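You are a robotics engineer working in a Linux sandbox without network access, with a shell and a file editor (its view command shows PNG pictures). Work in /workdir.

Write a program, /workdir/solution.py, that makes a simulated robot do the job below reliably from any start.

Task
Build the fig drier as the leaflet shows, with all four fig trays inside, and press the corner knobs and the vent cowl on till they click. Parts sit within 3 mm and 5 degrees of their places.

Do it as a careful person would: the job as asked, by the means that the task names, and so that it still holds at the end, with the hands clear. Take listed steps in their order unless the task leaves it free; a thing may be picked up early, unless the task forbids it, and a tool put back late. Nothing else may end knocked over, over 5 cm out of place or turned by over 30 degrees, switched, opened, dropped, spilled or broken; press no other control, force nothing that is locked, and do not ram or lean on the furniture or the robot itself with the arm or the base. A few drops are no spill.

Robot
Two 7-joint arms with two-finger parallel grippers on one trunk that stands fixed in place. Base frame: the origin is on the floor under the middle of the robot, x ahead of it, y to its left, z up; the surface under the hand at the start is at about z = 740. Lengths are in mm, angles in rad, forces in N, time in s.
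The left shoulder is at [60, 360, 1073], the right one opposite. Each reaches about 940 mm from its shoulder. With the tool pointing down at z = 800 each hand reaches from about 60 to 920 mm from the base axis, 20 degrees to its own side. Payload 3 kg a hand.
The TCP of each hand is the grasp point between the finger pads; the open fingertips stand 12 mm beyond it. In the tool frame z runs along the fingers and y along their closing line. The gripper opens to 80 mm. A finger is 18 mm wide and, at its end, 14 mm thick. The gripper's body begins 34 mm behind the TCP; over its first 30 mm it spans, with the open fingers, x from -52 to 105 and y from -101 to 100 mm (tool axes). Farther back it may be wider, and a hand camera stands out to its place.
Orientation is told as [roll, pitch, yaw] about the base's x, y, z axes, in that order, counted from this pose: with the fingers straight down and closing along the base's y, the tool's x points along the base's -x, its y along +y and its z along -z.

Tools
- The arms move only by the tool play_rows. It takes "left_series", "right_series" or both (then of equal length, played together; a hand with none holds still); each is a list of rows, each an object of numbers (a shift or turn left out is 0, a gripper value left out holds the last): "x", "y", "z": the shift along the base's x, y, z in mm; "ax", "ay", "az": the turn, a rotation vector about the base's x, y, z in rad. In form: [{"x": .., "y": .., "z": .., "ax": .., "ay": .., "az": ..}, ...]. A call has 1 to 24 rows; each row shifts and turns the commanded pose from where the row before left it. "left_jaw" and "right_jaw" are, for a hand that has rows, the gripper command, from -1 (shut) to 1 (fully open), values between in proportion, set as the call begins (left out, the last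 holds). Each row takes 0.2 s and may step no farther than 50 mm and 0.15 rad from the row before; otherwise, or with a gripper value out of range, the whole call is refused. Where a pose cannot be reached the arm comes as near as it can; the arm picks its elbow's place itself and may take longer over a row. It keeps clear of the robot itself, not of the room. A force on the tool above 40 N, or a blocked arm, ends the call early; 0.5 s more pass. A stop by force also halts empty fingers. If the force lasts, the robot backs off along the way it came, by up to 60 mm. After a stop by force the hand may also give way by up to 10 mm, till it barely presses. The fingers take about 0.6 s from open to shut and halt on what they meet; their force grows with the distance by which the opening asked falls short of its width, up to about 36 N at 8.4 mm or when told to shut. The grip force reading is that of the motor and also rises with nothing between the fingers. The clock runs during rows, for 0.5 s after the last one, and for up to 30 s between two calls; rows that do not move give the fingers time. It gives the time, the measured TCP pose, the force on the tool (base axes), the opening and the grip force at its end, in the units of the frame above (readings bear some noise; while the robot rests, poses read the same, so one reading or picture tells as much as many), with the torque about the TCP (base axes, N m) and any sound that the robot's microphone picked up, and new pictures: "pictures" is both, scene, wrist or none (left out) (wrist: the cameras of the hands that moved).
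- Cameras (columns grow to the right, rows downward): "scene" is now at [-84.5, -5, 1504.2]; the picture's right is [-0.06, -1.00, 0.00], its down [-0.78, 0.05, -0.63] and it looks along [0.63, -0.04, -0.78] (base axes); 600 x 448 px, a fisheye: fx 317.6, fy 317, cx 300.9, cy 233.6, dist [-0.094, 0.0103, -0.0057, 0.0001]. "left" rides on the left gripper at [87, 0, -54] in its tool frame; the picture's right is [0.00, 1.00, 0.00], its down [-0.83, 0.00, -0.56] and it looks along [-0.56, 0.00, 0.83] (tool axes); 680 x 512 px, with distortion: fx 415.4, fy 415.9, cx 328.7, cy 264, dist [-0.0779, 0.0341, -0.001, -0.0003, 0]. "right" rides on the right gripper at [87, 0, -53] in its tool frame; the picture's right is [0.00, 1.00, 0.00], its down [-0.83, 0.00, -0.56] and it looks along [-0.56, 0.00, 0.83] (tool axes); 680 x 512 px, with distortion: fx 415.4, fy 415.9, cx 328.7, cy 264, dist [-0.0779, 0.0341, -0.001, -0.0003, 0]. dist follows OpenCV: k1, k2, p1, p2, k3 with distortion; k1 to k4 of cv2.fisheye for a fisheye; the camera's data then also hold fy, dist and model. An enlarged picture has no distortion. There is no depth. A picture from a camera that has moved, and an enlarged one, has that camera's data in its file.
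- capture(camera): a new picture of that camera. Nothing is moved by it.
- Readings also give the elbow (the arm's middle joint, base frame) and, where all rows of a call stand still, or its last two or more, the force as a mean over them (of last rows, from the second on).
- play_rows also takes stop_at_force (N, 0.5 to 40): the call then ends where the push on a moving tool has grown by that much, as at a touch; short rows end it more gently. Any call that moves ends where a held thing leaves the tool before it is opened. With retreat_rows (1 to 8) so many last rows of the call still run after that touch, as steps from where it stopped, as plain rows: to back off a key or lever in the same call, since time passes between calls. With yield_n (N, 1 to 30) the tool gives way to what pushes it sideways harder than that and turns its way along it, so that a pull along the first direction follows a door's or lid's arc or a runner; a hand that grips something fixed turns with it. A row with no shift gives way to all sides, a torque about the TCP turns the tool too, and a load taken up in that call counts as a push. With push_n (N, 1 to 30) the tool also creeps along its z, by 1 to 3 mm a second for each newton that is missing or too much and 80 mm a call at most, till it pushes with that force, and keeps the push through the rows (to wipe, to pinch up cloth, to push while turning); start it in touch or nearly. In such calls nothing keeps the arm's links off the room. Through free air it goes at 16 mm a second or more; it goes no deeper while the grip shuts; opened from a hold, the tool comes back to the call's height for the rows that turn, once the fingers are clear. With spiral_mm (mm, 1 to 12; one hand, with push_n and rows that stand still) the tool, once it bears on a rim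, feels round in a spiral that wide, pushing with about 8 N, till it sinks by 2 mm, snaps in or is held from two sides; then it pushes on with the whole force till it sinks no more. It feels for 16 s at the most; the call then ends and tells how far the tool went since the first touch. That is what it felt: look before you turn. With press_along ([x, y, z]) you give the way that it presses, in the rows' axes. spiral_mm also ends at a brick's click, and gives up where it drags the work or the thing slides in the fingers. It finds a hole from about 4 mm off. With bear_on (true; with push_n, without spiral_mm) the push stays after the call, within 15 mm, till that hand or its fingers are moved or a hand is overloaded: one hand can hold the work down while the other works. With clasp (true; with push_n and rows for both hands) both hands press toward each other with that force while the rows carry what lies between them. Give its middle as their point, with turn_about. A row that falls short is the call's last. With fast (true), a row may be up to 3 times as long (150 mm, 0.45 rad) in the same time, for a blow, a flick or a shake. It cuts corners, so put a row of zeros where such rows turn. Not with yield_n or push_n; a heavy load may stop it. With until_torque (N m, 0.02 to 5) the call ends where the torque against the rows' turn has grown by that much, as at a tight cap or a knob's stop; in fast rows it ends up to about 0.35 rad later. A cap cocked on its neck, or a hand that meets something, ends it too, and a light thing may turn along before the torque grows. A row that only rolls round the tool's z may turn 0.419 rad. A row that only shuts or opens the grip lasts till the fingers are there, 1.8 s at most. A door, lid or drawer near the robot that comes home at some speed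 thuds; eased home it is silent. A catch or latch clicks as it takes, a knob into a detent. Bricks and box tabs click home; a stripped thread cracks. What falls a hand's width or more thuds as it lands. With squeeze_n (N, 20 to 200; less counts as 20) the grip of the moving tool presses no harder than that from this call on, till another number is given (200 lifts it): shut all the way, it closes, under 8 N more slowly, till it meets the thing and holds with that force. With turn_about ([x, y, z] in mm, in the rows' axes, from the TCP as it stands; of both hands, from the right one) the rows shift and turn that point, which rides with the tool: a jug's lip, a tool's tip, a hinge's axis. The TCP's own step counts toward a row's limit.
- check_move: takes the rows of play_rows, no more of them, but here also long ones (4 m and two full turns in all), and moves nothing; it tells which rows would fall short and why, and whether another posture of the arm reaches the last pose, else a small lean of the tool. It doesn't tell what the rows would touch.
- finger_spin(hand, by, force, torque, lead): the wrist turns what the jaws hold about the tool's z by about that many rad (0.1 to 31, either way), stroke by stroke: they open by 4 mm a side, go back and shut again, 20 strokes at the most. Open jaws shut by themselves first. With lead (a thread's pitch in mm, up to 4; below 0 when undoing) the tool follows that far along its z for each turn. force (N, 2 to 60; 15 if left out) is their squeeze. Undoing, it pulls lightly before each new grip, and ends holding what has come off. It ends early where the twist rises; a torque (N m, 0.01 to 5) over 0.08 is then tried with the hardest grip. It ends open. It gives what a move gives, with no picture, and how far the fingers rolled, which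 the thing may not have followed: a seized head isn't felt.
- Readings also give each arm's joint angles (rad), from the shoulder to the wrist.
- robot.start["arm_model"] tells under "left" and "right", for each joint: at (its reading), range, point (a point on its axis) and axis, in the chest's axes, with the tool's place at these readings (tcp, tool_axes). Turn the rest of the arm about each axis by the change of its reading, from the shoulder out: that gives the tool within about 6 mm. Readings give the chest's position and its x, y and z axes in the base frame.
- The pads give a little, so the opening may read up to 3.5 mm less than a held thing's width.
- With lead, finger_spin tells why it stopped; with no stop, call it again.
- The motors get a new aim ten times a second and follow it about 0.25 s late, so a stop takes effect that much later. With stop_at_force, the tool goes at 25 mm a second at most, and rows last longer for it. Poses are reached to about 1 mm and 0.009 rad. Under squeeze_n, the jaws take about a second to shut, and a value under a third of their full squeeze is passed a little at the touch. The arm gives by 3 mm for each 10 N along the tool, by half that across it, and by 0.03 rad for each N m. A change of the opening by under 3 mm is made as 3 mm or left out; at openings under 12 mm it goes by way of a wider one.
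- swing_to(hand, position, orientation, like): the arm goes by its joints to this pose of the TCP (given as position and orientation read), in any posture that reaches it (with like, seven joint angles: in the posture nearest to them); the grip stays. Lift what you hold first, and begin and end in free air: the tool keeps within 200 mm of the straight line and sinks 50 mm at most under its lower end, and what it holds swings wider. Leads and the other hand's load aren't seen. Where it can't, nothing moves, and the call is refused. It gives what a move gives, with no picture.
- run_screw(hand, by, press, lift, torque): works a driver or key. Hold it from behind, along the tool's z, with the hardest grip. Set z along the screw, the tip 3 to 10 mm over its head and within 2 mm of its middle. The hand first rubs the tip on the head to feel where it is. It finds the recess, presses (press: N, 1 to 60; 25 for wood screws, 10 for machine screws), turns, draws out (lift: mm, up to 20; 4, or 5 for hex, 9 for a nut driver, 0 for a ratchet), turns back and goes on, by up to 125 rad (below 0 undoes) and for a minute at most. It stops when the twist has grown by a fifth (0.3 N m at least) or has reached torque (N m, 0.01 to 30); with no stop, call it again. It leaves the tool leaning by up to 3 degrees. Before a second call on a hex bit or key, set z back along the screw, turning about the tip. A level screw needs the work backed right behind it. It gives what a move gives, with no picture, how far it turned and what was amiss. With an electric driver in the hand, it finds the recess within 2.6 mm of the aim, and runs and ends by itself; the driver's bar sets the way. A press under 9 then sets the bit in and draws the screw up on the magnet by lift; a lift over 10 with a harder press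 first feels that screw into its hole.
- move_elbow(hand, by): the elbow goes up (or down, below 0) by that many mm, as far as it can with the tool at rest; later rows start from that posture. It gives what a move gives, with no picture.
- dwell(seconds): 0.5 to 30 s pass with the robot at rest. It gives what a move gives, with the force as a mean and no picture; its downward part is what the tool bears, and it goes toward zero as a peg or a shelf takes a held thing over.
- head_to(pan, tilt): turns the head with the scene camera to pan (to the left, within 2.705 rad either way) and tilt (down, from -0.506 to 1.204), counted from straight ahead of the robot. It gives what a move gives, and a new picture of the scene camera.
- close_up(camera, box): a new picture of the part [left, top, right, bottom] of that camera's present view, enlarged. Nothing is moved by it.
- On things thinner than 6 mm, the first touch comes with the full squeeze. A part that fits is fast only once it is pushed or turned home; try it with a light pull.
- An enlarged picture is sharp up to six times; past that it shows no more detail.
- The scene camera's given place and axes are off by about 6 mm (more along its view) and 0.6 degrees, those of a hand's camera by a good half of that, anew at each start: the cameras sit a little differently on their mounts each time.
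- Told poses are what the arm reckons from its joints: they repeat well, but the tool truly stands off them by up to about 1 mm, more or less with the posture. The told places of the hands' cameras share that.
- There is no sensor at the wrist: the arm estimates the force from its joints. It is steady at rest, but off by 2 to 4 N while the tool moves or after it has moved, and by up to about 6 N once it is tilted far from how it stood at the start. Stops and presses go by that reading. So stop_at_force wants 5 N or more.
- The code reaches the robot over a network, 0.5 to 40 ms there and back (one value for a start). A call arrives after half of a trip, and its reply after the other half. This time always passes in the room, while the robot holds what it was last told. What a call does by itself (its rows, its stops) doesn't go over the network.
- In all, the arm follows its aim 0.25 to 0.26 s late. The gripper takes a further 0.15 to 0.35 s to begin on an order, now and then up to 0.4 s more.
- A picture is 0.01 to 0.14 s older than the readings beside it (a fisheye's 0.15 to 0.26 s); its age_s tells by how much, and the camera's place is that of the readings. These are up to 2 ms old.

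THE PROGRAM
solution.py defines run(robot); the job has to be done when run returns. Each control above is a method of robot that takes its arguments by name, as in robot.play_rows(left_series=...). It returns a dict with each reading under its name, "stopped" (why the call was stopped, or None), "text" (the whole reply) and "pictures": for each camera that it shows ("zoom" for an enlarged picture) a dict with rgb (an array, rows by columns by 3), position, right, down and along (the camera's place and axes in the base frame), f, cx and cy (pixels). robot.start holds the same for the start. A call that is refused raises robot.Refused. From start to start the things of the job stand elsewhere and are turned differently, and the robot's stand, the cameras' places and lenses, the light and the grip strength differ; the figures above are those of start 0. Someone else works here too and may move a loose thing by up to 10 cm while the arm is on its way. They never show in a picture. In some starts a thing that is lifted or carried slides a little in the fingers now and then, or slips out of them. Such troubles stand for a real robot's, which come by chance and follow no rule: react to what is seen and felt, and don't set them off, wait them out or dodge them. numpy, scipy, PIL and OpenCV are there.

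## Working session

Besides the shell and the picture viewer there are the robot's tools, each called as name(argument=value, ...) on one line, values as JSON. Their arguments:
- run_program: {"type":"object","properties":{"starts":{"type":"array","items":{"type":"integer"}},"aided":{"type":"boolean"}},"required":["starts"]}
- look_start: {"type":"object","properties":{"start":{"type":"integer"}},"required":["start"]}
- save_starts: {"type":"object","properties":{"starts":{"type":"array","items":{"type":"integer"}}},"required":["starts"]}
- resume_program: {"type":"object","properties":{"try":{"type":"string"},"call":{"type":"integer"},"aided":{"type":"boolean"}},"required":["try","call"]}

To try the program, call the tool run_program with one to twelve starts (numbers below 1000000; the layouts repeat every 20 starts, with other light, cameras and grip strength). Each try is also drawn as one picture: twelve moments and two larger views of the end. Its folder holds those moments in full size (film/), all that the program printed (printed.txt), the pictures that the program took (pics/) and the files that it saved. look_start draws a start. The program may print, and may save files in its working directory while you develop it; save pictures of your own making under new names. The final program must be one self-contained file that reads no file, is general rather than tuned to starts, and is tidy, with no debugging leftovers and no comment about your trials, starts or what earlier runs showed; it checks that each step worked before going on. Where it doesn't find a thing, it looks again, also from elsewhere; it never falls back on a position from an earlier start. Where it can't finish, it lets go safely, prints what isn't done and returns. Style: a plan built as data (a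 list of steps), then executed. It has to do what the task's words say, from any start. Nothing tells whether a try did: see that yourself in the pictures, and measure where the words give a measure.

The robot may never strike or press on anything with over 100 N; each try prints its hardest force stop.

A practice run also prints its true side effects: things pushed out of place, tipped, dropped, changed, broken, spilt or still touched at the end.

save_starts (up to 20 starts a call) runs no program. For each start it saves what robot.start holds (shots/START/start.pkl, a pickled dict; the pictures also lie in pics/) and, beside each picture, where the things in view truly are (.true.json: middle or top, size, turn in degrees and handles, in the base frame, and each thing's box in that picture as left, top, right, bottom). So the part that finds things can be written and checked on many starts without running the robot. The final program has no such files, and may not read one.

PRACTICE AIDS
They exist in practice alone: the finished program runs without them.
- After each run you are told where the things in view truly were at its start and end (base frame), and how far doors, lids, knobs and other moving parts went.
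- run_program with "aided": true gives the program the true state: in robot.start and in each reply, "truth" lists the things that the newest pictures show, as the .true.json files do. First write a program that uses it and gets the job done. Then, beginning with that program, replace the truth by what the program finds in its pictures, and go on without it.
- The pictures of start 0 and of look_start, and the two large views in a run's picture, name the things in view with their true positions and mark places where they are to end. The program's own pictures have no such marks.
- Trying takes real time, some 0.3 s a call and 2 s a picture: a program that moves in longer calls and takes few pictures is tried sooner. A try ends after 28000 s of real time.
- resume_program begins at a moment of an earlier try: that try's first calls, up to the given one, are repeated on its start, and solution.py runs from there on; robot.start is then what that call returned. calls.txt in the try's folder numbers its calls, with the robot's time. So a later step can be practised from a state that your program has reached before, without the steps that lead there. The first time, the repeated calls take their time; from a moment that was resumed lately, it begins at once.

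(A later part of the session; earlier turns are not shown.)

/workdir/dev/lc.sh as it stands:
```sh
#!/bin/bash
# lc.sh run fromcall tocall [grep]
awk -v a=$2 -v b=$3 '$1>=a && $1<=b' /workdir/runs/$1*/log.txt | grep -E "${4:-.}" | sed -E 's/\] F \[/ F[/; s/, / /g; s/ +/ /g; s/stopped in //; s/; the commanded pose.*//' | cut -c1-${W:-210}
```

```bash
cd /workdir && dev/lc.sh 015_start7 365 420 "adj|fit|!!!|feel|set_jaws<pick|STOP" | cut -c1-200 | head -40; for s in 0 1 2 3 5 6 7; do echo -n "s$s engage measures: "; grep -c "adj engage" runs/015_start$s/log.txt; done
```

```text
365 !!! set corner knob 1 on its peg: the corner knob slipped out of the fingers
367 fit sight<visit KNOB q=0.30 [672.0 -208.0 959.3 0.9 0.1 161.6] d [7.0 0.5 -0.1 -0.0 -0.5 -0.0] true [570.0 -290.0] z736.0 yaw107.0 tilt141
376 fit candidates<visit KNOB q=0.43 [570.2 -289.0 739.7 0.0 0.0 170.6] d [1.6 -0.2 0.1 0.0 -0.0 -0.0] true [570.0 -290.0] z736.0 yaw107.0 tilt141
376 fit candidates<visit KNOB q=0.25 [452.5 -400.7 739.6 -0.0 -0.0 104.2] d [-0.5 -1.9 -0.0 -0.0 0.0 0.0] true [581.0 -344.0] z740.0 yaw85.0 tilt0
376 fit candidates<visit KNOB q=0.38 [463.9 -349.3 739.6 -0.0 -0.0 119.6] d [-1.6 0.5 -0.0 -0.0 0.0 0.0] true [581.0 -344.0] z740.0 yaw85.0 tilt0
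376 fit candidates<visit KNOB q=0.26 [487.6 -380.0 739.6 -0.0 -0.0 120.8] d [-2.6 -2.1 0.0 -0.0 -0.0 0.0] true [581.0 -344.0] z740.0 yaw85.0 tilt0
376 fit candidates<visit KNOB q=0.27 [490.0 -406.1 739.6 0.0 0.0 118.0] d [1.8 1.4 -0.0 0.0 0.0 0.0] true [581.0 -344.0] z740.0 yaw85.0 tilt0
378 fit sight<pick KNOB q=0.40 [567.7 -289.0 739.4 -0.0 0.0 156.0] d [2.2 1.1 -0.3 0.0 0.0 0.0] true [570.0 -290.0] z736.0 yaw107.0 tilt141
378 !!! set corner knob 1 on its peg: the corner knob is not where it was
380 fit candidates<visit KNOB q=0.39 [571.6 -287.5 739.6 -0.0 -0.0 -143.7] d [0.3 -0.5 0.0 0.0 -0.0 0.0] true [570.0 -290.0] z736.0 yaw107.0 tilt141
382 fit sight<pick KNOB q=0.32 [572.3 -286.3 739.5 0.0 -0.0 156.0] d [-0.1 -1.4 -0.2 -0.0 -0.0 0.0] true [570.0 -290.0] z736.0 yaw107.0 tilt141
382 !!! set corner knob 1 on its peg: the corner knob is not where it was
384 fit candidates<visit KNOB q=0.47 [570.0 -288.4 739.6 -0.0 0.0 -174.6] d [2.4 -0.4 -0.1 -0.0 -0.0 0.0] true [570.0 -290.0] z736.0 yaw107.0 tilt141
384 fit candidates<visit KNOB q=0.30 [465.8 -374.0 739.6 -0.0 0.0 125.7] d [1.6 1.4 0.0 0.0 0.0 -0.0] true [581.0 -344.0] z740.0 yaw85.0 tilt0
384 fit candidates<visit KNOB q=0.29 [484.8 -405.2 739.6 0.0 -0.0 122.8] d [3.2 -2.0 -0.0 -0.0 -0.0 -0.0] true [581.0 -344.0] z740.0 yaw85.0 tilt0
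386 fit sight<pick KNOB q=0.47 [568.2 -289.1 739.3 0.0 -0.0 156.0] d [1.3 1.4 -0.3 -0.0 -0.0 0.0] true [570.0 -290.0] z736.0 yaw107.0 tilt141
389 feel<pick r t562.5 5 [ 0. 0. -22.] -> [568.4 -289.1 754.1] [-0.002 0.004 0.105 F[0.5 1.3 2.0] w 42.3 
390 set_jaws<pick r t563.8 2 [0. 0. 0.] -> [568.3 -289.1 754.1] [-0.002 0.004 0.105 F[0.4 1.4 2.0] w 21.0 
393 adj sight_load KNOB n1 q 0.44 [0.7 -1.4 2.2 0.0 -0.3 0.0] at [599.1 38.2 934.0 -0.4 -0.6 155.3] true [599.0 40.0] z929.0 yaw107.0 tilt141
395 feel<put_down r t572.2 11 [ 0. 0. -22.] -> [597.8 40.9 921.4] [0.005 0.007 0.101 F[-0.1 -0.1 1.9] w 21.0 STOP touch row 11 
400 fit sight<visit KNOB q=0.26 [595.5 44.1 907.0 -0.3 0.1 155.8] d [4.7 -2.8 0.1 0.0 0.2 -0.0] true [598.0 42.0] z904.0 yaw107.0 tilt141
409 fit candidates<visit KNOB q=0.56 [579.9 -343.2 739.4 0.0 0.0 -177.8] d [-0.5 -0.2 -0.2 -0.0 0.0 0.0] true [581.0 -344.0] z740.0 yaw85.0 tilt0
409 fit candidates<visit KNOB q=0.28 [484.2 -432.5 739.6 -0.0 0.0 125.7] d [-0.0 0.9 0.0 0.0 0.0 -0.0] true [581.0 -344.0] z740.0 yaw85.0 tilt0
409 fit candidates<visit KNOB q=0.29 [463.8 -459.1 739.6 0.0 0.0 108.5] d [-0.7 -1.4 0.0 0.0 -0.0 -0.0] true [581.0 -344.0] z740.0 yaw85.0 tilt0
411 fit sight<pick KNOB q=0.75 [580.1 -342.9 738.6 0.0 -0.0 152.5] d [-0.0 -0.4 -0.8 0.0 -0.0 0.0] true [581.0 -344.0] z740.0 yaw85.0 tilt0
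414 feel<pick r t606.8 5 [ 0. 0. -22.] -> [580.1 -343.1 754.3] [0.0 -0.002 0.047 F[-1.0 0.8 1.6] w 42.0 
415 set_jaws<pick r t608.0 2 [0. 0. 0.] -> [580.0 -343.1 754.2] [0.0 -0.002 0.04 F[0.4 1.6 1.0] w 21.0 
418 adj sight_load KNOB n1 q 0.76 [0.2 1.0 -0.4 -0.0 -0.5 0.0] at [598.5 41.0 932.0 -0.4 -0.7 155.7] true [599.0 40.0] z934.0 yaw87.0 tilt1
s0 engage measures: 12
s1 engage measures: 16
s2 engage measures: 9
s3 engage measures: 14
s5 engage measures: 7
s6 engage measures: 16
s7 engage measures: 15
```

```bash
cd /workdir && ls && wc -l src/*.py && cat src/10_geometry.py src/20_shapes.py
```

```text
dev
pics
runs
shots
solution.py
src
src_v1
start0
   78 src/10_geometry.py
  136 src/20_shapes.py
  170 src/30_vision.py
  104 src/40_finding.py
   87 src/50_kinds.py
  167 src/60_arm.py
  303 src/70_bench.py
  435 src/80_builder.py
   42 src/90_plan.py
 1522 total
"""Builds the fig drier as its leaflet shows. Lengths are in mm, angles in rad."""
import itertools
import math
from dataclasses import dataclass, field

import cv2
import numpy as np
from scipy.optimize import least_squares
from scipy.spatial.transform import Rotation

# ---------------------------------------------------------------- poses

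IDENTITY = np.eye(4)
QUARTER = math.pi / 2


def motion(step):
    """The pose of a shift and a rotation vector."""
    result = np.eye(4)
    result[:3, :3] = Rotation.from_rotvec(step[3:6]).as_matrix()
    result[:3, 3] = step[:3]
    return result


def step_of(pose):
    """The shift and the rotation vector of a pose."""
    return np.r_[pose[:3, 3], Rotation.from_matrix(pose[:3, :3]).as_rotvec()]


def at(x=0.0, y=0.0, z=0.0, yaw=0.0):
    return motion([x, y, z, 0.0, 0.0, yaw])


def pitched(angle):
    return motion([0.0, 0.0, 0.0, 0.0, angle, 0.0])


def raised(pose, height):
    return at(z=height) @ pose


def inverse(pose):
    return np.linalg.inv(pose)


def moved(pose, points):
    return np.asarray(points, float) @ pose[:3, :3].T + pose[:3, 3]


def yaw_of(pose):
    """The heading of the pose's y axis, less a quarter turn."""
    return math.atan2(-pose[0, 1], pose[1, 1])


def upright(pose, z=None):
    return at(pose[0, 3], pose[1, 3], pose[2, 3] if z is None else z, yaw_of(pose))


def wrapped(angle, period=2 * math.pi):
    return (angle + period / 2) % period - period / 2


def apart(one, other):
    """The level distance between two poses."""
    return float(np.linalg.norm(one[:2, 3] - other[:2, 3]))


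def misfit_of(pose, goal):
    """The distance and the angle between two poses."""
    step = step_of(inverse(goal) @ pose)
    return np.linalg.norm(step.reshape(2, 3), axis=1)


def both(*values):
    """Every combination of signs of the values."""
    return list(itertools.product(*[(value, -value) for value in values]))


# ---------------------------------------------------------------- shapes


def box(x0, x1, y0, y1, z0, z1):
    return np.sort([[x0, y0, z0], [x1, y1, z1]], axis=0).astype(float)


class Shape:
    """Boxes, upright rods (x, y, z0, z1, radius), level rings (x, y, z, radius) and edgeless meshes."""

    def __init__(self, boxes=(), rods=(), rings=(), meshes=(), step=4.0):
        self.boxes, self.rods = [*boxes, *meshes], list(rods)
        points, ways = [np.zeros((0, 3))], [np.zeros((0, 3))]
        for low, high in boxes:
            for axis in range(3):
                length = high[axis] - low[axis]
                count = int(max(3, length / step)) if length > 3 else 0
                for u, v in itertools.product((low, high), repeat=2):
                    line = np.zeros((count, 3))
                    line[:, axis] = np.linspace(low[axis], high[axis], count + 2)[1:-1]
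                    line[:, axis - 1], line[:, axis - 2] = u[axis - 1], v[axis - 2]
                    points.append(line)
                    ways.append(np.tile(np.eye(3)[axis], (count, 1)))
        for x, y, z, radius in rings:
            turn = np.linspace(0, 2 * math.pi, int(max(20, 2.5 * radius)), endpoint=False)
            points.append([x, y, z] + radius * np.c_[np.cos(turn), np.sin(turn), 0 * turn])
            ways.append(np.c_[-np.sin(turn), np.cos(turn), 0 * turn])
        self.points, self.ways = np.vstack(points), np.vstack(ways)

    @staticmethod
    def joined(members, edgeless=()):
        """One shape of several (shape, pose), each turned by whole quarters at most."""
        whole = Shape()
        for shape, pose in (*members, *edgeless):
            whole.boxes += [np.sort(moved(pose, corners), axis=0) for corners in shape.boxes]
        for shape, pose in members:
            whole.rods += [(*moved(pose, (x, y, z0)), z1 + pose[2, 3], radius) for x, y, z0, z1, radius in shape.rods]
            whole.points = np.vstack([whole.points, moved(pose, shape.points)])
            whole.ways = np.vstack([whole.ways, shape.ways @ pose[:3, :3].T])
        return whole

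    def contains(self, points, margin):
        """Whether any of the points lies within the margin of one of the boxes."""
        return any(((points > low - margin) & (points < high + margin)).all(1).any() for low, high in self.boxes)

    def gap(self, points):
        """How far the nearest of the points lies outside the shape's level outline."""
        return float((np.abs(points[..., :2]) - np.abs(self.points[:, :2]).max(0)).max(-1).min())

    def hides(self, eye, points, margin=-0.03):
        """Which of the points lie behind this shape, seen from the eye (all in its own frame)."""
        rays = points - eye
        rays[np.abs(rays) < 1e-9] = 1e-9
        hidden = np.zeros(len(points), bool)
        for low, high in self.boxes:
            a, b = (low - margin - eye) / rays, (high + margin - eye) / rays
            enter, leave = np.minimum(a, b).max(1), np.maximum(a, b).min(1)
            hidden |= (enter < leave) & (enter < 1) & (leave > 0)
        for x, y, z0, z1, radius in self.rods:
            offset = eye[:2] - (x, y)
            square = (rays[:, :2] ** 2).sum(1)
            middle = -(rays[:, :2] @ offset) / square
            spread = middle ** 2 - (offset @ offset - (radius + margin) ** 2) / square
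            half = np.sqrt(np.maximum(spread, 0))
            a, b = (z0 - margin - eye[2]) / rays[:, 2], (z1 + margin - eye[2]) / rays[:, 2]
            enter = np.maximum(middle - half, np.minimum(a, b))
            leave = np.minimum(middle + half, np.maximum(a, b))
            hidden |= (enter < leave) & (enter < 1) & (leave > 0)
        return hidden

    def edges(self, eye):
        """Points on the edges that show from the eye, and the edges' directions there."""
        points, ways = [self.points], [self.ways]
        for x, y, z0, z1, radius in self.rods:
            distance = math.hypot(eye[0] - x, eye[1] - y)
            if distance > 1.5 * radius and z1 - z0 > 5:
                heights = np.linspace(z0, z1, 10)[1:-1]
                for side in (1, -1):
                    turn = math.atan2(eye[1] - y, eye[0] - x) + side * math.acos(radius / distance)
                    points.append([(x + radius * math.cos(turn), y + radius * math.sin(turn), z) for z in heights])
                    ways.append(np.tile([0.0, 0.0, 1.0], (len(heights), 1)))
        points, ways = np.vstack(points), np.vstack(ways)
        shown = ~self.hides(eye, points)
        return points[shown], ways[shown]


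# Every part has its origin in the middle of the face that it stands on. The drier is as wide as
# the base's x and opens along its y. A side frame's x points into the drier.
POST_X, POST_Y = 84.0, 68.0
GROOVE_Y = 67.1
RUNNER_TOPS = (16.0, 48.0, 80.0, 112.0)
BASE_HEIGHT, FRAME_HEIGHT, SCREEN_HEIGHT, TRAY_HEIGHT, ROOF_HEIGHT = 18.0, 141.7, 140.0, 18.0, 8.0
PEG_BELOW, PEG_ABOVE = 14.0, 18.2
TRAY_DEPTH, TRAY_WALL = 121.0, 7.0
COLLAR_TOP, SPIGOT = 24.0, 10.0
FIGS = [(0.0, 0.0)] + [(x, y) for x in (42.0, -42.0) for y in (34.0, 0.0, -34.0)]

BASE = Shape(boxes=[box(-108, 108, -90, 90, 0, BASE_HEIGHT), box(-60, 60, -52, 52, 17, 18.4)],
             rings=[(x, y, BASE_HEIGHT, 4.85) for x, y in both(POST_X, POST_Y)])
FRAME = Shape(
    boxes=[box(-8, 8, -56, 56, 128, FRAME_HEIGHT)]
    + [box(x0, x1, side * y0, side * y1, 0, FRAME_HEIGHT) for side in (1, -1)
       for x0, x1, y0, y1 in ((-8, 6, 56, 80), (6, 12, 56, 62.4), (6, 12, 71.8, 80))]
    + [box(12, 21, -60, 60, top - 6, top - 0.2) for top in RUNNER_TOPS]
    + [box(-2, 12, -56, 56, top - 6, top + 5.6) for top in RUNNER_TOPS],
    rods=[(0, y, z0, z1, 4.5) for y in (POST_Y, -POST_Y)
          for z0, z1 in ((FRAME_HEIGHT, FRAME_HEIGHT + PEG_ABOVE - 3), (3 - PEG_BELOW, 0))],
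    rings=[(0, y, FRAME_HEIGHT + PEG_ABOVE, 2.95) for y in (POST_Y, -POST_Y)],
    meshes=[box(-3, -2, -56, 56, 0, 128)], step=5.0)
SCREEN = Shape(boxes=[box(-4, 4, side * 64, side * 77, 0, SCREEN_HEIGHT) for side in (1, -1)]
               + [box(-4, 4, -64, 64, z, z + 13) for z in (0, SCREEN_HEIGHT - 13)],
               meshes=[box(-0.5, 0.5, -64, 64, 13, SCREEN_HEIGHT - 13)], step=3.0)
TRAY = Shape(boxes=[box(side * 63, side * 70, -60.5, 60.5, 0, TRAY_HEIGHT) for side in (1, -1)]
             + [box(-63, 63, side * 53.5, side * 60.5, 0, TRAY_HEIGHT) for side in (1, -1)],
             rings=[(x, y, 15.6, 16.0) for x, y in FIGS], meshes=[box(-63, 63, -53.5, 53.5, 0, 1)])
ROOF = Shape(boxes=[box(-100, 100, -83, 83, 0, ROOF_HEIGHT)], rods=[(0, 0, ROOF_HEIGHT, COLLAR_TOP, 18.0)],
             rings=[(x, y, ROOF_HEIGHT, 5.25) for x, y in both(POST_X, POST_Y)]
             + [(0, 0, COLLAR_TOP, 18.0), (0, 0, COLLAR_TOP, 13.0)])
KNOB = Shape(rods=[(0, 0, 0, 16, 11.0)], rings=[(0, 0, 0, 11.0), (0, 0, 16, 11.0), (0, 0, 20, 6.5)])
COWL = Shape(rods=[(0, 0, 0, 10, 12.0), (0, 0, 10, 23.4, 17.5), (0, 0, 23.4, 26.7, 21.0)],
             rings=[(0, 0, 0, 12.0), (0, 0, 10, 17.5), (0, 0, 23.4, 21.0), (0, 0, 26.7, 21.0)])
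RACK = Shape(boxes=[box(-106, 106, -90, 90, 0, 18)])
FRAMES_IN_RACK = (at(-80.5, 0, 22), at(80.5, 0, 22, math.pi))
SCREENS_IN_RACK = (at(-25, 0, 5), at(25, 0, 5))
FULL_RACK = Shape.joined([(RACK, IDENTITY)] + [(FRAME, pose) for pose in FRAMES_IN_RACK]
                         + [(SCREEN, pose) for pose in SCREENS_IN_RACK])


def hand_shape(opening):
    """The gripper about its grasp point: z is up the fingers, y across them, the camera is at -x."""
    fingers = [box(-half, half, side * opening / 2, side * (opening / 2 + thickness), z0, z1) for side in (1, -1)
               for half, thickness, z0, z1 in ((9, 14, -12, 2), (10, 20, 2, 14), (11, 26, 14, 34))]
    return Shape(boxes=fingers + [box(-32, 32, -101, 101, 34, 100), box(-105, 52, -17, 17, 36, 80),
                                  box(-48, 48, -48, 48, 100, 260), box(-35, 35, -88, 0, 95, 140)], step=40.0)
```

```bash
cd /workdir && cat src/30_vision.py src/40_finding.py src/50_kinds.py
```

```text
# ---------------------------------------------------------------- pictures


class View:
    """A picture with its camera; mount_error corrects the camera's told pose."""

    def __init__(self, picture, mount_error=IDENTITY):
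        self.picture, self.told = picture, np.eye(4)
        axes = np.column_stack([picture[name] for name in ("right", "down", "along")])
        self.told[:3, :3] = Rotation.from_matrix(axes).as_matrix()
        self.told[:3, 3] = picture["position"]
        self.pose = self.told @ mount_error
        self.focal = np.array([picture["f"], picture.get("fy", picture["f"])], float)
        self.centre = np.array([picture["cx"], picture["cy"]], float)
        self.lens = picture.get("model")
        self.distortion = picture.get("dist")
        self.image = cv2.GaussianBlur(np.asarray(picture["rgb"], np.float32), (0, 0), 0.7)
        self.root = np.sqrt(self.image)
        self.size = np.array(self.image.shape[1::-1])
        self.tones = None

    def tone(self, name):
        self.tones = self.tones or tones(self.image)
        return self.tones[name]

    def pixels(self, points, pose=IDENTITY):
        """Where points, given in the frame of pose, show in the picture."""
        local = moved(inverse(self.pose) @ pose, points)
        flat = local[..., :2] / np.maximum(local[..., 2:], 1e-3)
        square = (flat ** 2).sum(-1, keepdims=True)
        if self.lens == "fisheye":
            radius = np.sqrt(square) + 1e-9
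            angle = np.arctan(radius)
            flat = flat * angle * np.polyval([*self.distortion[::-1], 1], angle ** 2) / radius
        elif self.distortion is not None:
            k1, k2, p1, p2, k3 = self.distortion
            square = np.minimum(square, 2.0)
            x, y = np.clip(flat[..., :1], -2, 2), np.clip(flat[..., 1:], -2, 2)
            flat = flat * np.polyval([k3, k2, k1, 1], square) + np.concatenate(
                [2 * p1 * x * y + p2 * (square + 2 * x * x), p1 * (square + 2 * y * y) + 2 * p2 * x * y], -1)
        return flat * self.focal + self.centre

    def inside(self, pixels, border=3):
        return ((pixels > border) & (pixels < self.size - 1 - border)).all(-1)

    def box_around(self, points):
        """The part of the picture that holds these points, as far as they are in it."""
        pixels = np.clip(self.pixels(points), 0, self.size - 1)
        half = np.clip(1.1 * (np.ptp(pixels, axis=0) / self.size).max(), 0.17, 1.0) * (self.size - 1) / 2
        middle = np.clip((pixels.min(0) + pixels.max(0)) / 2, half, self.size - 1 - half)
        return [int(value) for value in (*(middle - half + 0.5), *(middle + half + 0.5))]

    def sample(self, pixels):
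        pixels = np.clip(pixels, -1e4, 1e4).astype(np.float32)
        return cv2.remap(self.root, pixels[..., 0], pixels[..., 1], cv2.INTER_LINEAR, borderMode=cv2.BORDER_REPLICATE)


class Trace:
    """The edges of a shape in a view, each matched to the picture's nearest clear edge."""

    def __init__(self, view, shape, pose, blockers, reach):
        eye = view.pose[:3, 3]
        points, ways = shape.edges(moved(inverse(pose), eye))
        keep = view.inside(view.pixels(points, pose))
        points, ways = points[keep], ways[keep]
        for blocker, place in blockers:
            back = inverse(place)
            keep = ~blocker.hides(moved(back, eye), moved(back @ pose, points), 0.5 * reach)
            points, ways = points[keep], ways[keep]
        self.view, self.points = view, points
        self.pixels = view.pixels(points, pose)
        along = view.pixels(points + 0.01 * ways, pose) - self.pixels
        along /= np.linalg.norm(along, axis=1, keepdims=True) + 1e-12
        self.across = np.c_[-along[:, 1], along[:, 0]]
        self.scale = view.focal[0] / np.maximum(moved(inverse(view.pose) @ pose, points)[:, 2], 1.0)
        self.reach = np.maximum(2.0, reach * self.scale)
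        self.offset, self.strength = self.match(along) if len(points) else (np.zeros(0), np.zeros(0))

    def match(self, along):
        steps = np.arange(-2 * math.ceil(self.reach.max()) - 4, 2 * math.ceil(self.reach.max()) + 5) / 2
        line = self.pixels[:, None] + steps[None, :, None] * self.across[:, None]
        profile = sum(self.view.sample(line + side * along[:, None]) for side in (-2, 0, 2)) / 3
        slope = np.linalg.norm(profile[:, 4:] - profile[:, :-4], axis=2)
        left, middle, right = slope[:, :-2], slope[:, 1:-1], slope[:, 2:]
        steps = steps[3:-3]
        share = steps / self.reach[:, None]
        merit = middle * (middle >= left) * (middle >= right) * (np.abs(share) <= 1) * np.exp(-share ** 2)
        best = (np.arange(len(merit)), merit.argmax(1))
        bend = np.minimum(left[best] - 2 * middle[best] + right[best], -1e-6)
        offset = steps[best[1]] + 0.25 * np.clip((left[best] - right[best]) / bend, -2, 2)
        return offset, np.minimum(middle[best] * (merit[best] > 0), 1.0)

    def shift(self, pose):
        """How far each edge point moves across its edge when the shape takes this pose."""
        return ((self.view.pixels(self.points, pose) - self.pixels) * self.across).sum(1)

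    def agreement(self):
        """For each edge point, how clearly the picture has an edge just there (0 to 1)."""
        return self.strength * (np.abs(self.offset) < np.maximum(0.8, 0.3 * self.scale))


COARSE = (4.0, 3.0, 2.0, 1.5, 1.0, 0.6, 0.6)
FINE = (1.5, 1.0, 0.6, 0.6)


def agreement_of(traces):
    """The share of the traces' edges that the pictures bear out."""
    values = np.concatenate([trace.agreement() for trace in traces])
    return float(values.mean()) if len(values) >= 8 else 0.0


def adjust(sights, place, spread, reaches=COARSE, start=None):
    """Finds the unknowns for which the shapes' edges lie on those in the pictures.

    sights: (view, shape, blockers) each; place(unknowns) gives a pose for each sight; spread is how
    far from zero each unknown is expected. Returns the unknowns and a trace for each sight.
    """
    spread = np.asarray(spread, float)
    unknowns = np.zeros(len(spread)) if start is None else np.array(start, float)
    for reach in reaches:
        traces = [Trace(view, shape, pose, blockers, reach)
                  for (view, shape, blockers), pose in zip(sights, place(unknowns))]
        offset, strength, scale, window = (np.concatenate([getattr(trace, name) for trace in traces])
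                                           for name in ("offset", "strength", "scale", "reach"))
        slopes = np.column_stack([
            np.concatenate([trace.shift(pose) for trace, pose in zip(traces, place(unknowns + step))]) / 1e-3
            for step in 1e-3 * np.diag(spread)])
        trust = strength ** 2 / (1.0 + (0.25 * scale) ** 2)
        change = np.zeros(len(spread))
        for tolerance in (1.0, 1.0, 0.6, 0.6, 0.4, 0.4, 0.4):
            weight = trust / (1 + ((offset - slopes @ change) / (tolerance * window)) ** 2) ** 2
            change = np.linalg.solve(slopes.T @ (slopes * weight[:, None]) + np.eye(len(spread)),
                                     slopes.T @ (weight * offset) - unknowns / spread)
        unknowns = unknowns + change * spread
    return unknowns, traces


def fit(views, shape, guess, spread, blockers=(), reaches=COARSE, starts=(None,)):
    """The pose of a shape near a guess, and its agreement; spread is along and about its own axes."""
    sights = [(view, shape, blockers) for view in views]
    found = [adjust(sights, lambda step: [guess @ motion(step)] * len(views), spread, reaches, start)
             for start in starts]
    step, traces = max(found, key=lambda result: agreement_of(result[1]))
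    return guess @ motion(step), agreement_of(traces)


def scan(view, shape, guess, radius, turns, cell=4.0, count=6):
    """The likeliest poses of a shape that has been shifted on the level and turned by one of the turns."""
    slopes = np.stack([cv2.Sobel(view.root, -1, *order, scale=0.25) for order in ((1, 0), (0, 1))], -1)
    edges = np.minimum([np.linalg.norm(slopes @ (math.cos(turn), math.sin(turn)), axis=2)
                        for turn in np.arange(8) * math.pi / 8], 1.0)
    blur = 0.5 * cell * view.focal[0] / np.linalg.norm(view.pose[:3, 3] - guess[:3, 3])
    edges = np.array([cv2.GaussianBlur(edge, (0, 0), blur) for edge in edges - np.roll(edges, 4, 0)])
    shifts = np.mgrid[-radius:radius:cell, -radius:radius:cell, :1].reshape(3, -1).T
    poses = [at(*guess[:3, 3], turn) @ at(*-guess[:3, 3]) @ guess for turn in turns]
    scores = np.zeros((len(poses), len(shifts)))
    for score, pose in zip(scores, poses):
        trace = Trace(view, shape, pose, (), 1.0)
        some = slice(None, None, 1 + len(trace.points) // 250)
        bins = np.round(np.arctan2(*trace.across[some].T[::-1]) * 8 / math.pi).astype(int) % 8
        pixels = np.clip(view.pixels(moved(pose, trace.points[some]) + shifts[:, None]), 0, view.size - 1).astype(int)
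        score += edges[bins, pixels[..., 1], pixels[..., 0]].sum(1) / max(len(bins), 1)
    found = []
    for _ in range(count):
        turn, shift = np.unravel_index(scores.argmax(), scores.shape)
        found.append(at(*shifts[shift]) @ poses[turn])
        scores[np.ix_(np.abs(turns - turns[turn]) < 0.2, np.linalg.norm(shifts - shifts[shift], axis=1) < 3 * cell)] = -1
    return found


# ---------------------------------------------------------------- finding parts by their colours


def ramp(value, low, high):
    return np.clip((value - low) / (high - low), 0, 1).astype(np.float32)


def chroma(image, floor):
    """Red over green, green over blue and the brightness, as logarithms."""
    logs = np.log(image + floor)
    return np.dstack([logs[..., 0] - logs[..., 1], logs[..., 1] - logs[..., 2], logs[..., 1]])


def tones(image):
    """For each pixel, how much it has each of the parts' colours, judged against the table's grey."""
    sample = image[::4, ::4].reshape(-1, 3)
    sample = sample[sample[:, 1] > 0.37 * np.percentile(sample[:, 1], 95)]
    casts, grey = chroma(sample, 6.0)[0, :, :2], np.full(3, 150.0)
    for width in (0.3, 0.15, 0.1):
        near = (np.abs(casts - chroma(grey, 6.0)[0, 0, :2]) < width).all(1)
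        if near.sum() > 50:
            grey = np.median(sample[near], 0)
    red, yellow, light = np.moveaxis(chroma(image / grey, 0.08), 2, 0)
    warm = ramp(red + 0.25 * yellow, 0.1, 0.22) * ramp(red, 0.02, 0.1) * ramp(light, -1.8, -1.3)
    maps = {"red": ramp(red, 0.33, 0.48), "warm": warm, "green": ramp(-red, 0.1, 0.22),
            "wood": warm * ramp(-red, -0.6, -0.45), "brown": ramp(red, 0.12, 0.22) * ramp(-light, 0.05, 0.25),
            "dark": ramp(-light, 0.2, 0.7) * (1 - warm), "light": ramp(light, -0.4, -0.1) * (1 - warm),
            "table": ramp(light, -0.6, -0.3) * ramp(-light, -0.32, -0.18) * (1 - warm)}
    return {**maps, **{"not " + name: 1 - value for name, value in maps.items()}}


def circle(radius, z, count=8):
    return [(radius * math.cos(turn), radius * math.sin(turn), z) for turn in np.arange(count) * 2 * math.pi / count]


def spread_out(z, *points):
    return [(x, y, z) for point in points for x, y in set(both(*point))]


# Colours that a part shows, and where. The first entry holds however the part is turned.
# Round parts have their x toward the camera.
BASE_MARKS = [("dark", circle(36, 18, 6)), ("wood", spread_out(18, (70, 0), (0, 62), (100, 0), (0, 82))),
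              ("dark", spread_out(18, (54, 46))), ("wood", spread_out(18, (102, 50), (60, 84), (102, 84))),
              ("not wood", spread_out(18, (56, 25), (25, 48)))]
ROOF_MARKS = [("red", circle(55, 8, 6)), ("red", spread_out(8, (94, 77), (94, 30), (40, 77))),
              ("not red", circle(15, 24, 6)), ("not red", spread_out(8, (114, 50), (60, 97)))]
TRAY_MARKS = [("red", circle(6, 15, 4)), ("red", spread_out(15, (42, 0), (42, 34))),
              ("not red", spread_out(15, (0, 34), (21, 17), (21, 40))),
              ("red", spread_out(15, (36, 34), (48, 34), (42, 28), (42, 40))),
              ("wood", spread_out(18, (66.5, 0), (66.5, 40), (0, 57), (40, 57)))]
RACK_MARKS = [("not light", circle(12, 100, 4)), ("green", spread_out(144, (25, 0))),
              ("green", spread_out(144, (25, 40), (25, 72))), ("wood", spread_out(163, (80, 0), (80, 40), (80, 74))),
              ("green", [point for z in (40, 80, 120) for point in spread_out(z, (25, 75))]),
              ("not light", spread_out(18, (100, 84), (50, 84), (0, 84)))]
KNOB_MARKS = [("brown", [(0, 0, 10)]), ("brown", [(0, 7, 10), (0, -7, 10), (8, 0, 6), (-3, 0, 17)]),
              ("not warm", [(0, 18, 10), (0, -18, 10), (22, 0, 0), (-20, 0, 20)]),
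              ("not warm", [(14, 15, 2), (14, -15, 2), (-14, 15, 18), (-14, -15, 18)]),
              ("table", circle(34, 8))]
COWL_MARKS = [("dark", [(17, y, 15) for y in (-8, -4, 0, 4, 8)]), ("light", circle(12, 30, 6)),
              ("table", [(0, 32, 10), (0, -32, 10), (30, 0, 0), (20, 24, 0), (20, -24, 0), (-32, 0, 26)]),
              ("not dark", [(17, y, 15) for y in (-34, -28, 28, 34)]), ("not warm", circle(26, 12))]
LEAST_LIKENESS = 0.15


def likeness(views, marks, spots):
    """How well the views show these marks at each spot (x, y, z, yaw); unseen marks count half."""
    score = np.ones(len(spots))
    for tone, points in marks:
        alive = np.flatnonzero(score > 0.1)
        x, y, z = np.array(points, float).T
        cos, sin = np.cos(spots[alive, 3:]), np.sin(spots[alive, 3:])
        places = spots[alive, None, :3] + np.dstack([cos * x - sin * y, sin * x + cos * y, z + 0 * cos])
        total, seen = np.full(places.shape[:2], 0.005), np.full(places.shape[:2], 0.01)
        for view in views:
            pixels = view.pixels(places)
            inside = view.inside(pixels)
            total[inside] += view.tone(tone)[tuple(pixels[inside].round().astype(int).T[::-1])]
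            seen += inside
        score[alive] *= (total / seen).mean(1)
    return score * (score > 0.1)


def search(views, kind, low, high, z, cell=3.0):
    """Poses between two corners at which the views show a kind's colours, each with its score."""
    x, y = (grid.ravel() for grid in np.mgrid[low[0]:high[0]:cell, low[1]:high[1]:cell])
    eye = views[0].pose[:3, 3]
    spots = np.c_[x, y, z + 0 * x, np.arctan2(eye[1] - y, eye[0] - x)]
    spots = spots[np.any([view.inside(view.pixels(spots[:, :3])) for view in views], axis=0)]
    spots = spots[likeness(views, kind.marks[:1], spots) > 0.4]
    if not kind.round:
        turns = np.arange(0, math.pi, math.radians(5))
        spots = np.c_[np.repeat(spots[:, :3], len(turns), 0), np.tile(turns, len(spots))]
    score = np.concatenate([likeness(views, kind.marks, some) for some in np.array_split(spots, 1 + len(spots) // 50000)])
    found = []
    while len(found) < 12 and score.max(initial=0) > LEAST_LIKENESS:
        best = spots[score.argmax()]
        offsets = np.c_[spots[:, :3] - best[:3], wrapped(spots[:, 3] - best[3], math.pi)]
        distance = np.linalg.norm(offsets[:, :2], axis=1)
        weight = np.maximum(score - 0.8 * score.max(), 0) * (distance < 15) * (np.abs(offsets[:, 3]) < 0.3)
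        found.append((at(*(best + weight @ offsets / weight.sum())), float(score.max())))
        score = score * (distance > kind.spacing)
    return found


# ---------------------------------------------------------------- the parts of the kit

CLEAR_SIGHT = 0.42


@dataclass(eq=False)
class Kind:
    """How a kind of part looks, how it is held and how it goes in."""
    name: str
    count: int
    shape: Shape
    marks: list = None                           # its colours, if it is looked for on the table
    spacing: float = 150.0                       # how near two of them can lie
    round: bool = False
    grips: list = field(default_factory=list)    # the hand's poses in the part's frame
    width: float = 0.0                           # between the fingers
    opening: float = 80.0                        # of the fingers as they come down on it
    play: tuple = (3.0, 0.8, 3.0, 0.02, 0.05, 0.01)  # in the fingers, along and about the hand's axes
    entries: list = field(default_factory=list)  # ways into its seat: its poses, counted from the seat
    last: np.ndarray = field(default_factory=at)  # its pose as it is let go, counted from the seat
    clear_sight: float = CLEAR_SIGHT             # the least agreement in a hand's camera
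    least_agreement: float = 0.25                # and in a search
    least_merit: float = 0.1
    room: float = 10.0                           # that it needs beside the drier to be picked up


def round_grips(height, count=24):
    return [at(z=height, yaw=turn) for turn in np.arange(count) * 2 * math.pi / count]


def rail_grips(offsets, height):
    """Across the top rail, from its middle toward the camera's end."""
    return [at(0, side * offset, height, -side * QUARTER) for offset in offsets for side in (1, -1)]


def straight_entry(height, depth):
    return [[at(z=height + 3), at(z=height - depth)]]


def leaning_entry(side):
    """A screen has no chamfer: one corner dips into its groove, then the edge, then the screen is set upright."""
    return [at(side * across, along, FRAME_HEIGHT - depth) @ motion([0, 0, 0, -rake, side * lean, 0]) @ at(-4 * side, -77)
            for across, along, depth, lean, rake in ((2.0, 75.0, -3.0, 0.2, 0.03), (2.0, 75.0, 2.0, 0.2, 0.03),
                                                     (2.0, 78.2, 2.0, 0.2, 0.03), (2.0, 78.2, 2.0, 0.2, 0.0),
                                                     (4.7, 78.0, 2.5, 0.2, 0.0), (4.7, 77.5, 4.5, 0.1, 0.0),
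                                                     (4.2, 77.0, 8.0, 0.0, 0.0))]


ROUND_PLAY = (1.0, 0.8, 1.5, 0.005, 0.03, 1e-4)
BASES = Kind("drier base", 1, BASE, BASE_MARKS)
RACKS = Kind("rack", 1, RACK, RACK_MARKS, least_agreement=0.1, least_merit=0.04)
ROOFS = Kind("drier roof", 1, ROOF, ROOF_MARKS, grips=round_grips(22.5, 4), width=36, opening=60,
             play=(1.0, 0.8, 2.0, 0.02, 0.05, 0.05), entries=straight_entry(PEG_ABOVE, 6))
TRAYS = Kind("fig tray", 4, TRAY, TRAY_MARKS, 100, width=TRAY_WALL, opening=28, play=(3.0, 0.8, 3.0, 0.05, 0.05, 0.02),
             grips=[at(0, side * (TRAY_DEPTH - TRAY_WALL) / 2, 17, yaw) for side in (1, -1) for yaw in (0, math.pi)],
             entries=[[at(y=152, z=4), at(y=112, z=4)]], last=at(y=42))
KNOBS = Kind("corner knob", 4, KNOB, KNOB_MARKS, 24, True, round_grips(15), 22, 42, ROUND_PLAY,
             straight_entry(PEG_ABOVE - ROOF_HEIGHT, 5), clear_sight=0.3, least_merit=0.2, room=55)
COWLS = Kind("vent cowl", 1, COWL, COWL_MARKS, 40, True, round_grips(28), 42, 62, ROUND_PLAY,
             straight_entry(SPIGOT, 5), clear_sight=0.3, least_merit=0.12, room=45)
FRAMES = Kind("side frame", 2, FRAME, grips=rail_grips((20, 40), 136), width=16, opening=40,
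              entries=straight_entry(PEG_BELOW, 6))
SCREENS = Kind("fly screen", 2, SCREEN, grips=rail_grips((0, 15, 30), 140), width=8, opening=28,
               entries=[leaning_entry(1), leaning_entry(-1)])
ON_TABLE = (ROOFS, BASES, RACKS, TRAYS, KNOBS, COWLS)

# Where the parts belong, in the base's frame; its +y is the front.
EAVES = BASE_HEIGHT + FRAME_HEIGHT
FRAME_SEATS = [at(POST_X, 0, BASE_HEIGHT, math.pi), at(-POST_X, 0, BASE_HEIGHT)]
BACK_SEAT, FRONT_SEAT = (at(0, y, BASE_HEIGHT, QUARTER) for y in (-GROOVE_Y, GROOVE_Y))
TRAY_SEATS = [at(z=BASE_HEIGHT + top) for top in RUNNER_TOPS]
ROOF_SEAT = at(z=EAVES)
KNOB_SEATS = [at(x, y, EAVES + ROOF_HEIGHT) for x, y in both(POST_X, POST_Y)]
COWL_SEAT = at(z=EAVES + COLLAR_TOP - SPIGOT)


@dataclass(eq=False)
class Part:
    """A part with its last known pose; once it is built in, seat is its pose on the base."""
    kind: Kind
    pose: np.ndarray
    seat: np.ndarray = None

    def points(self):
        return moved(self.pose, self.kind.shape.points[::2])
```

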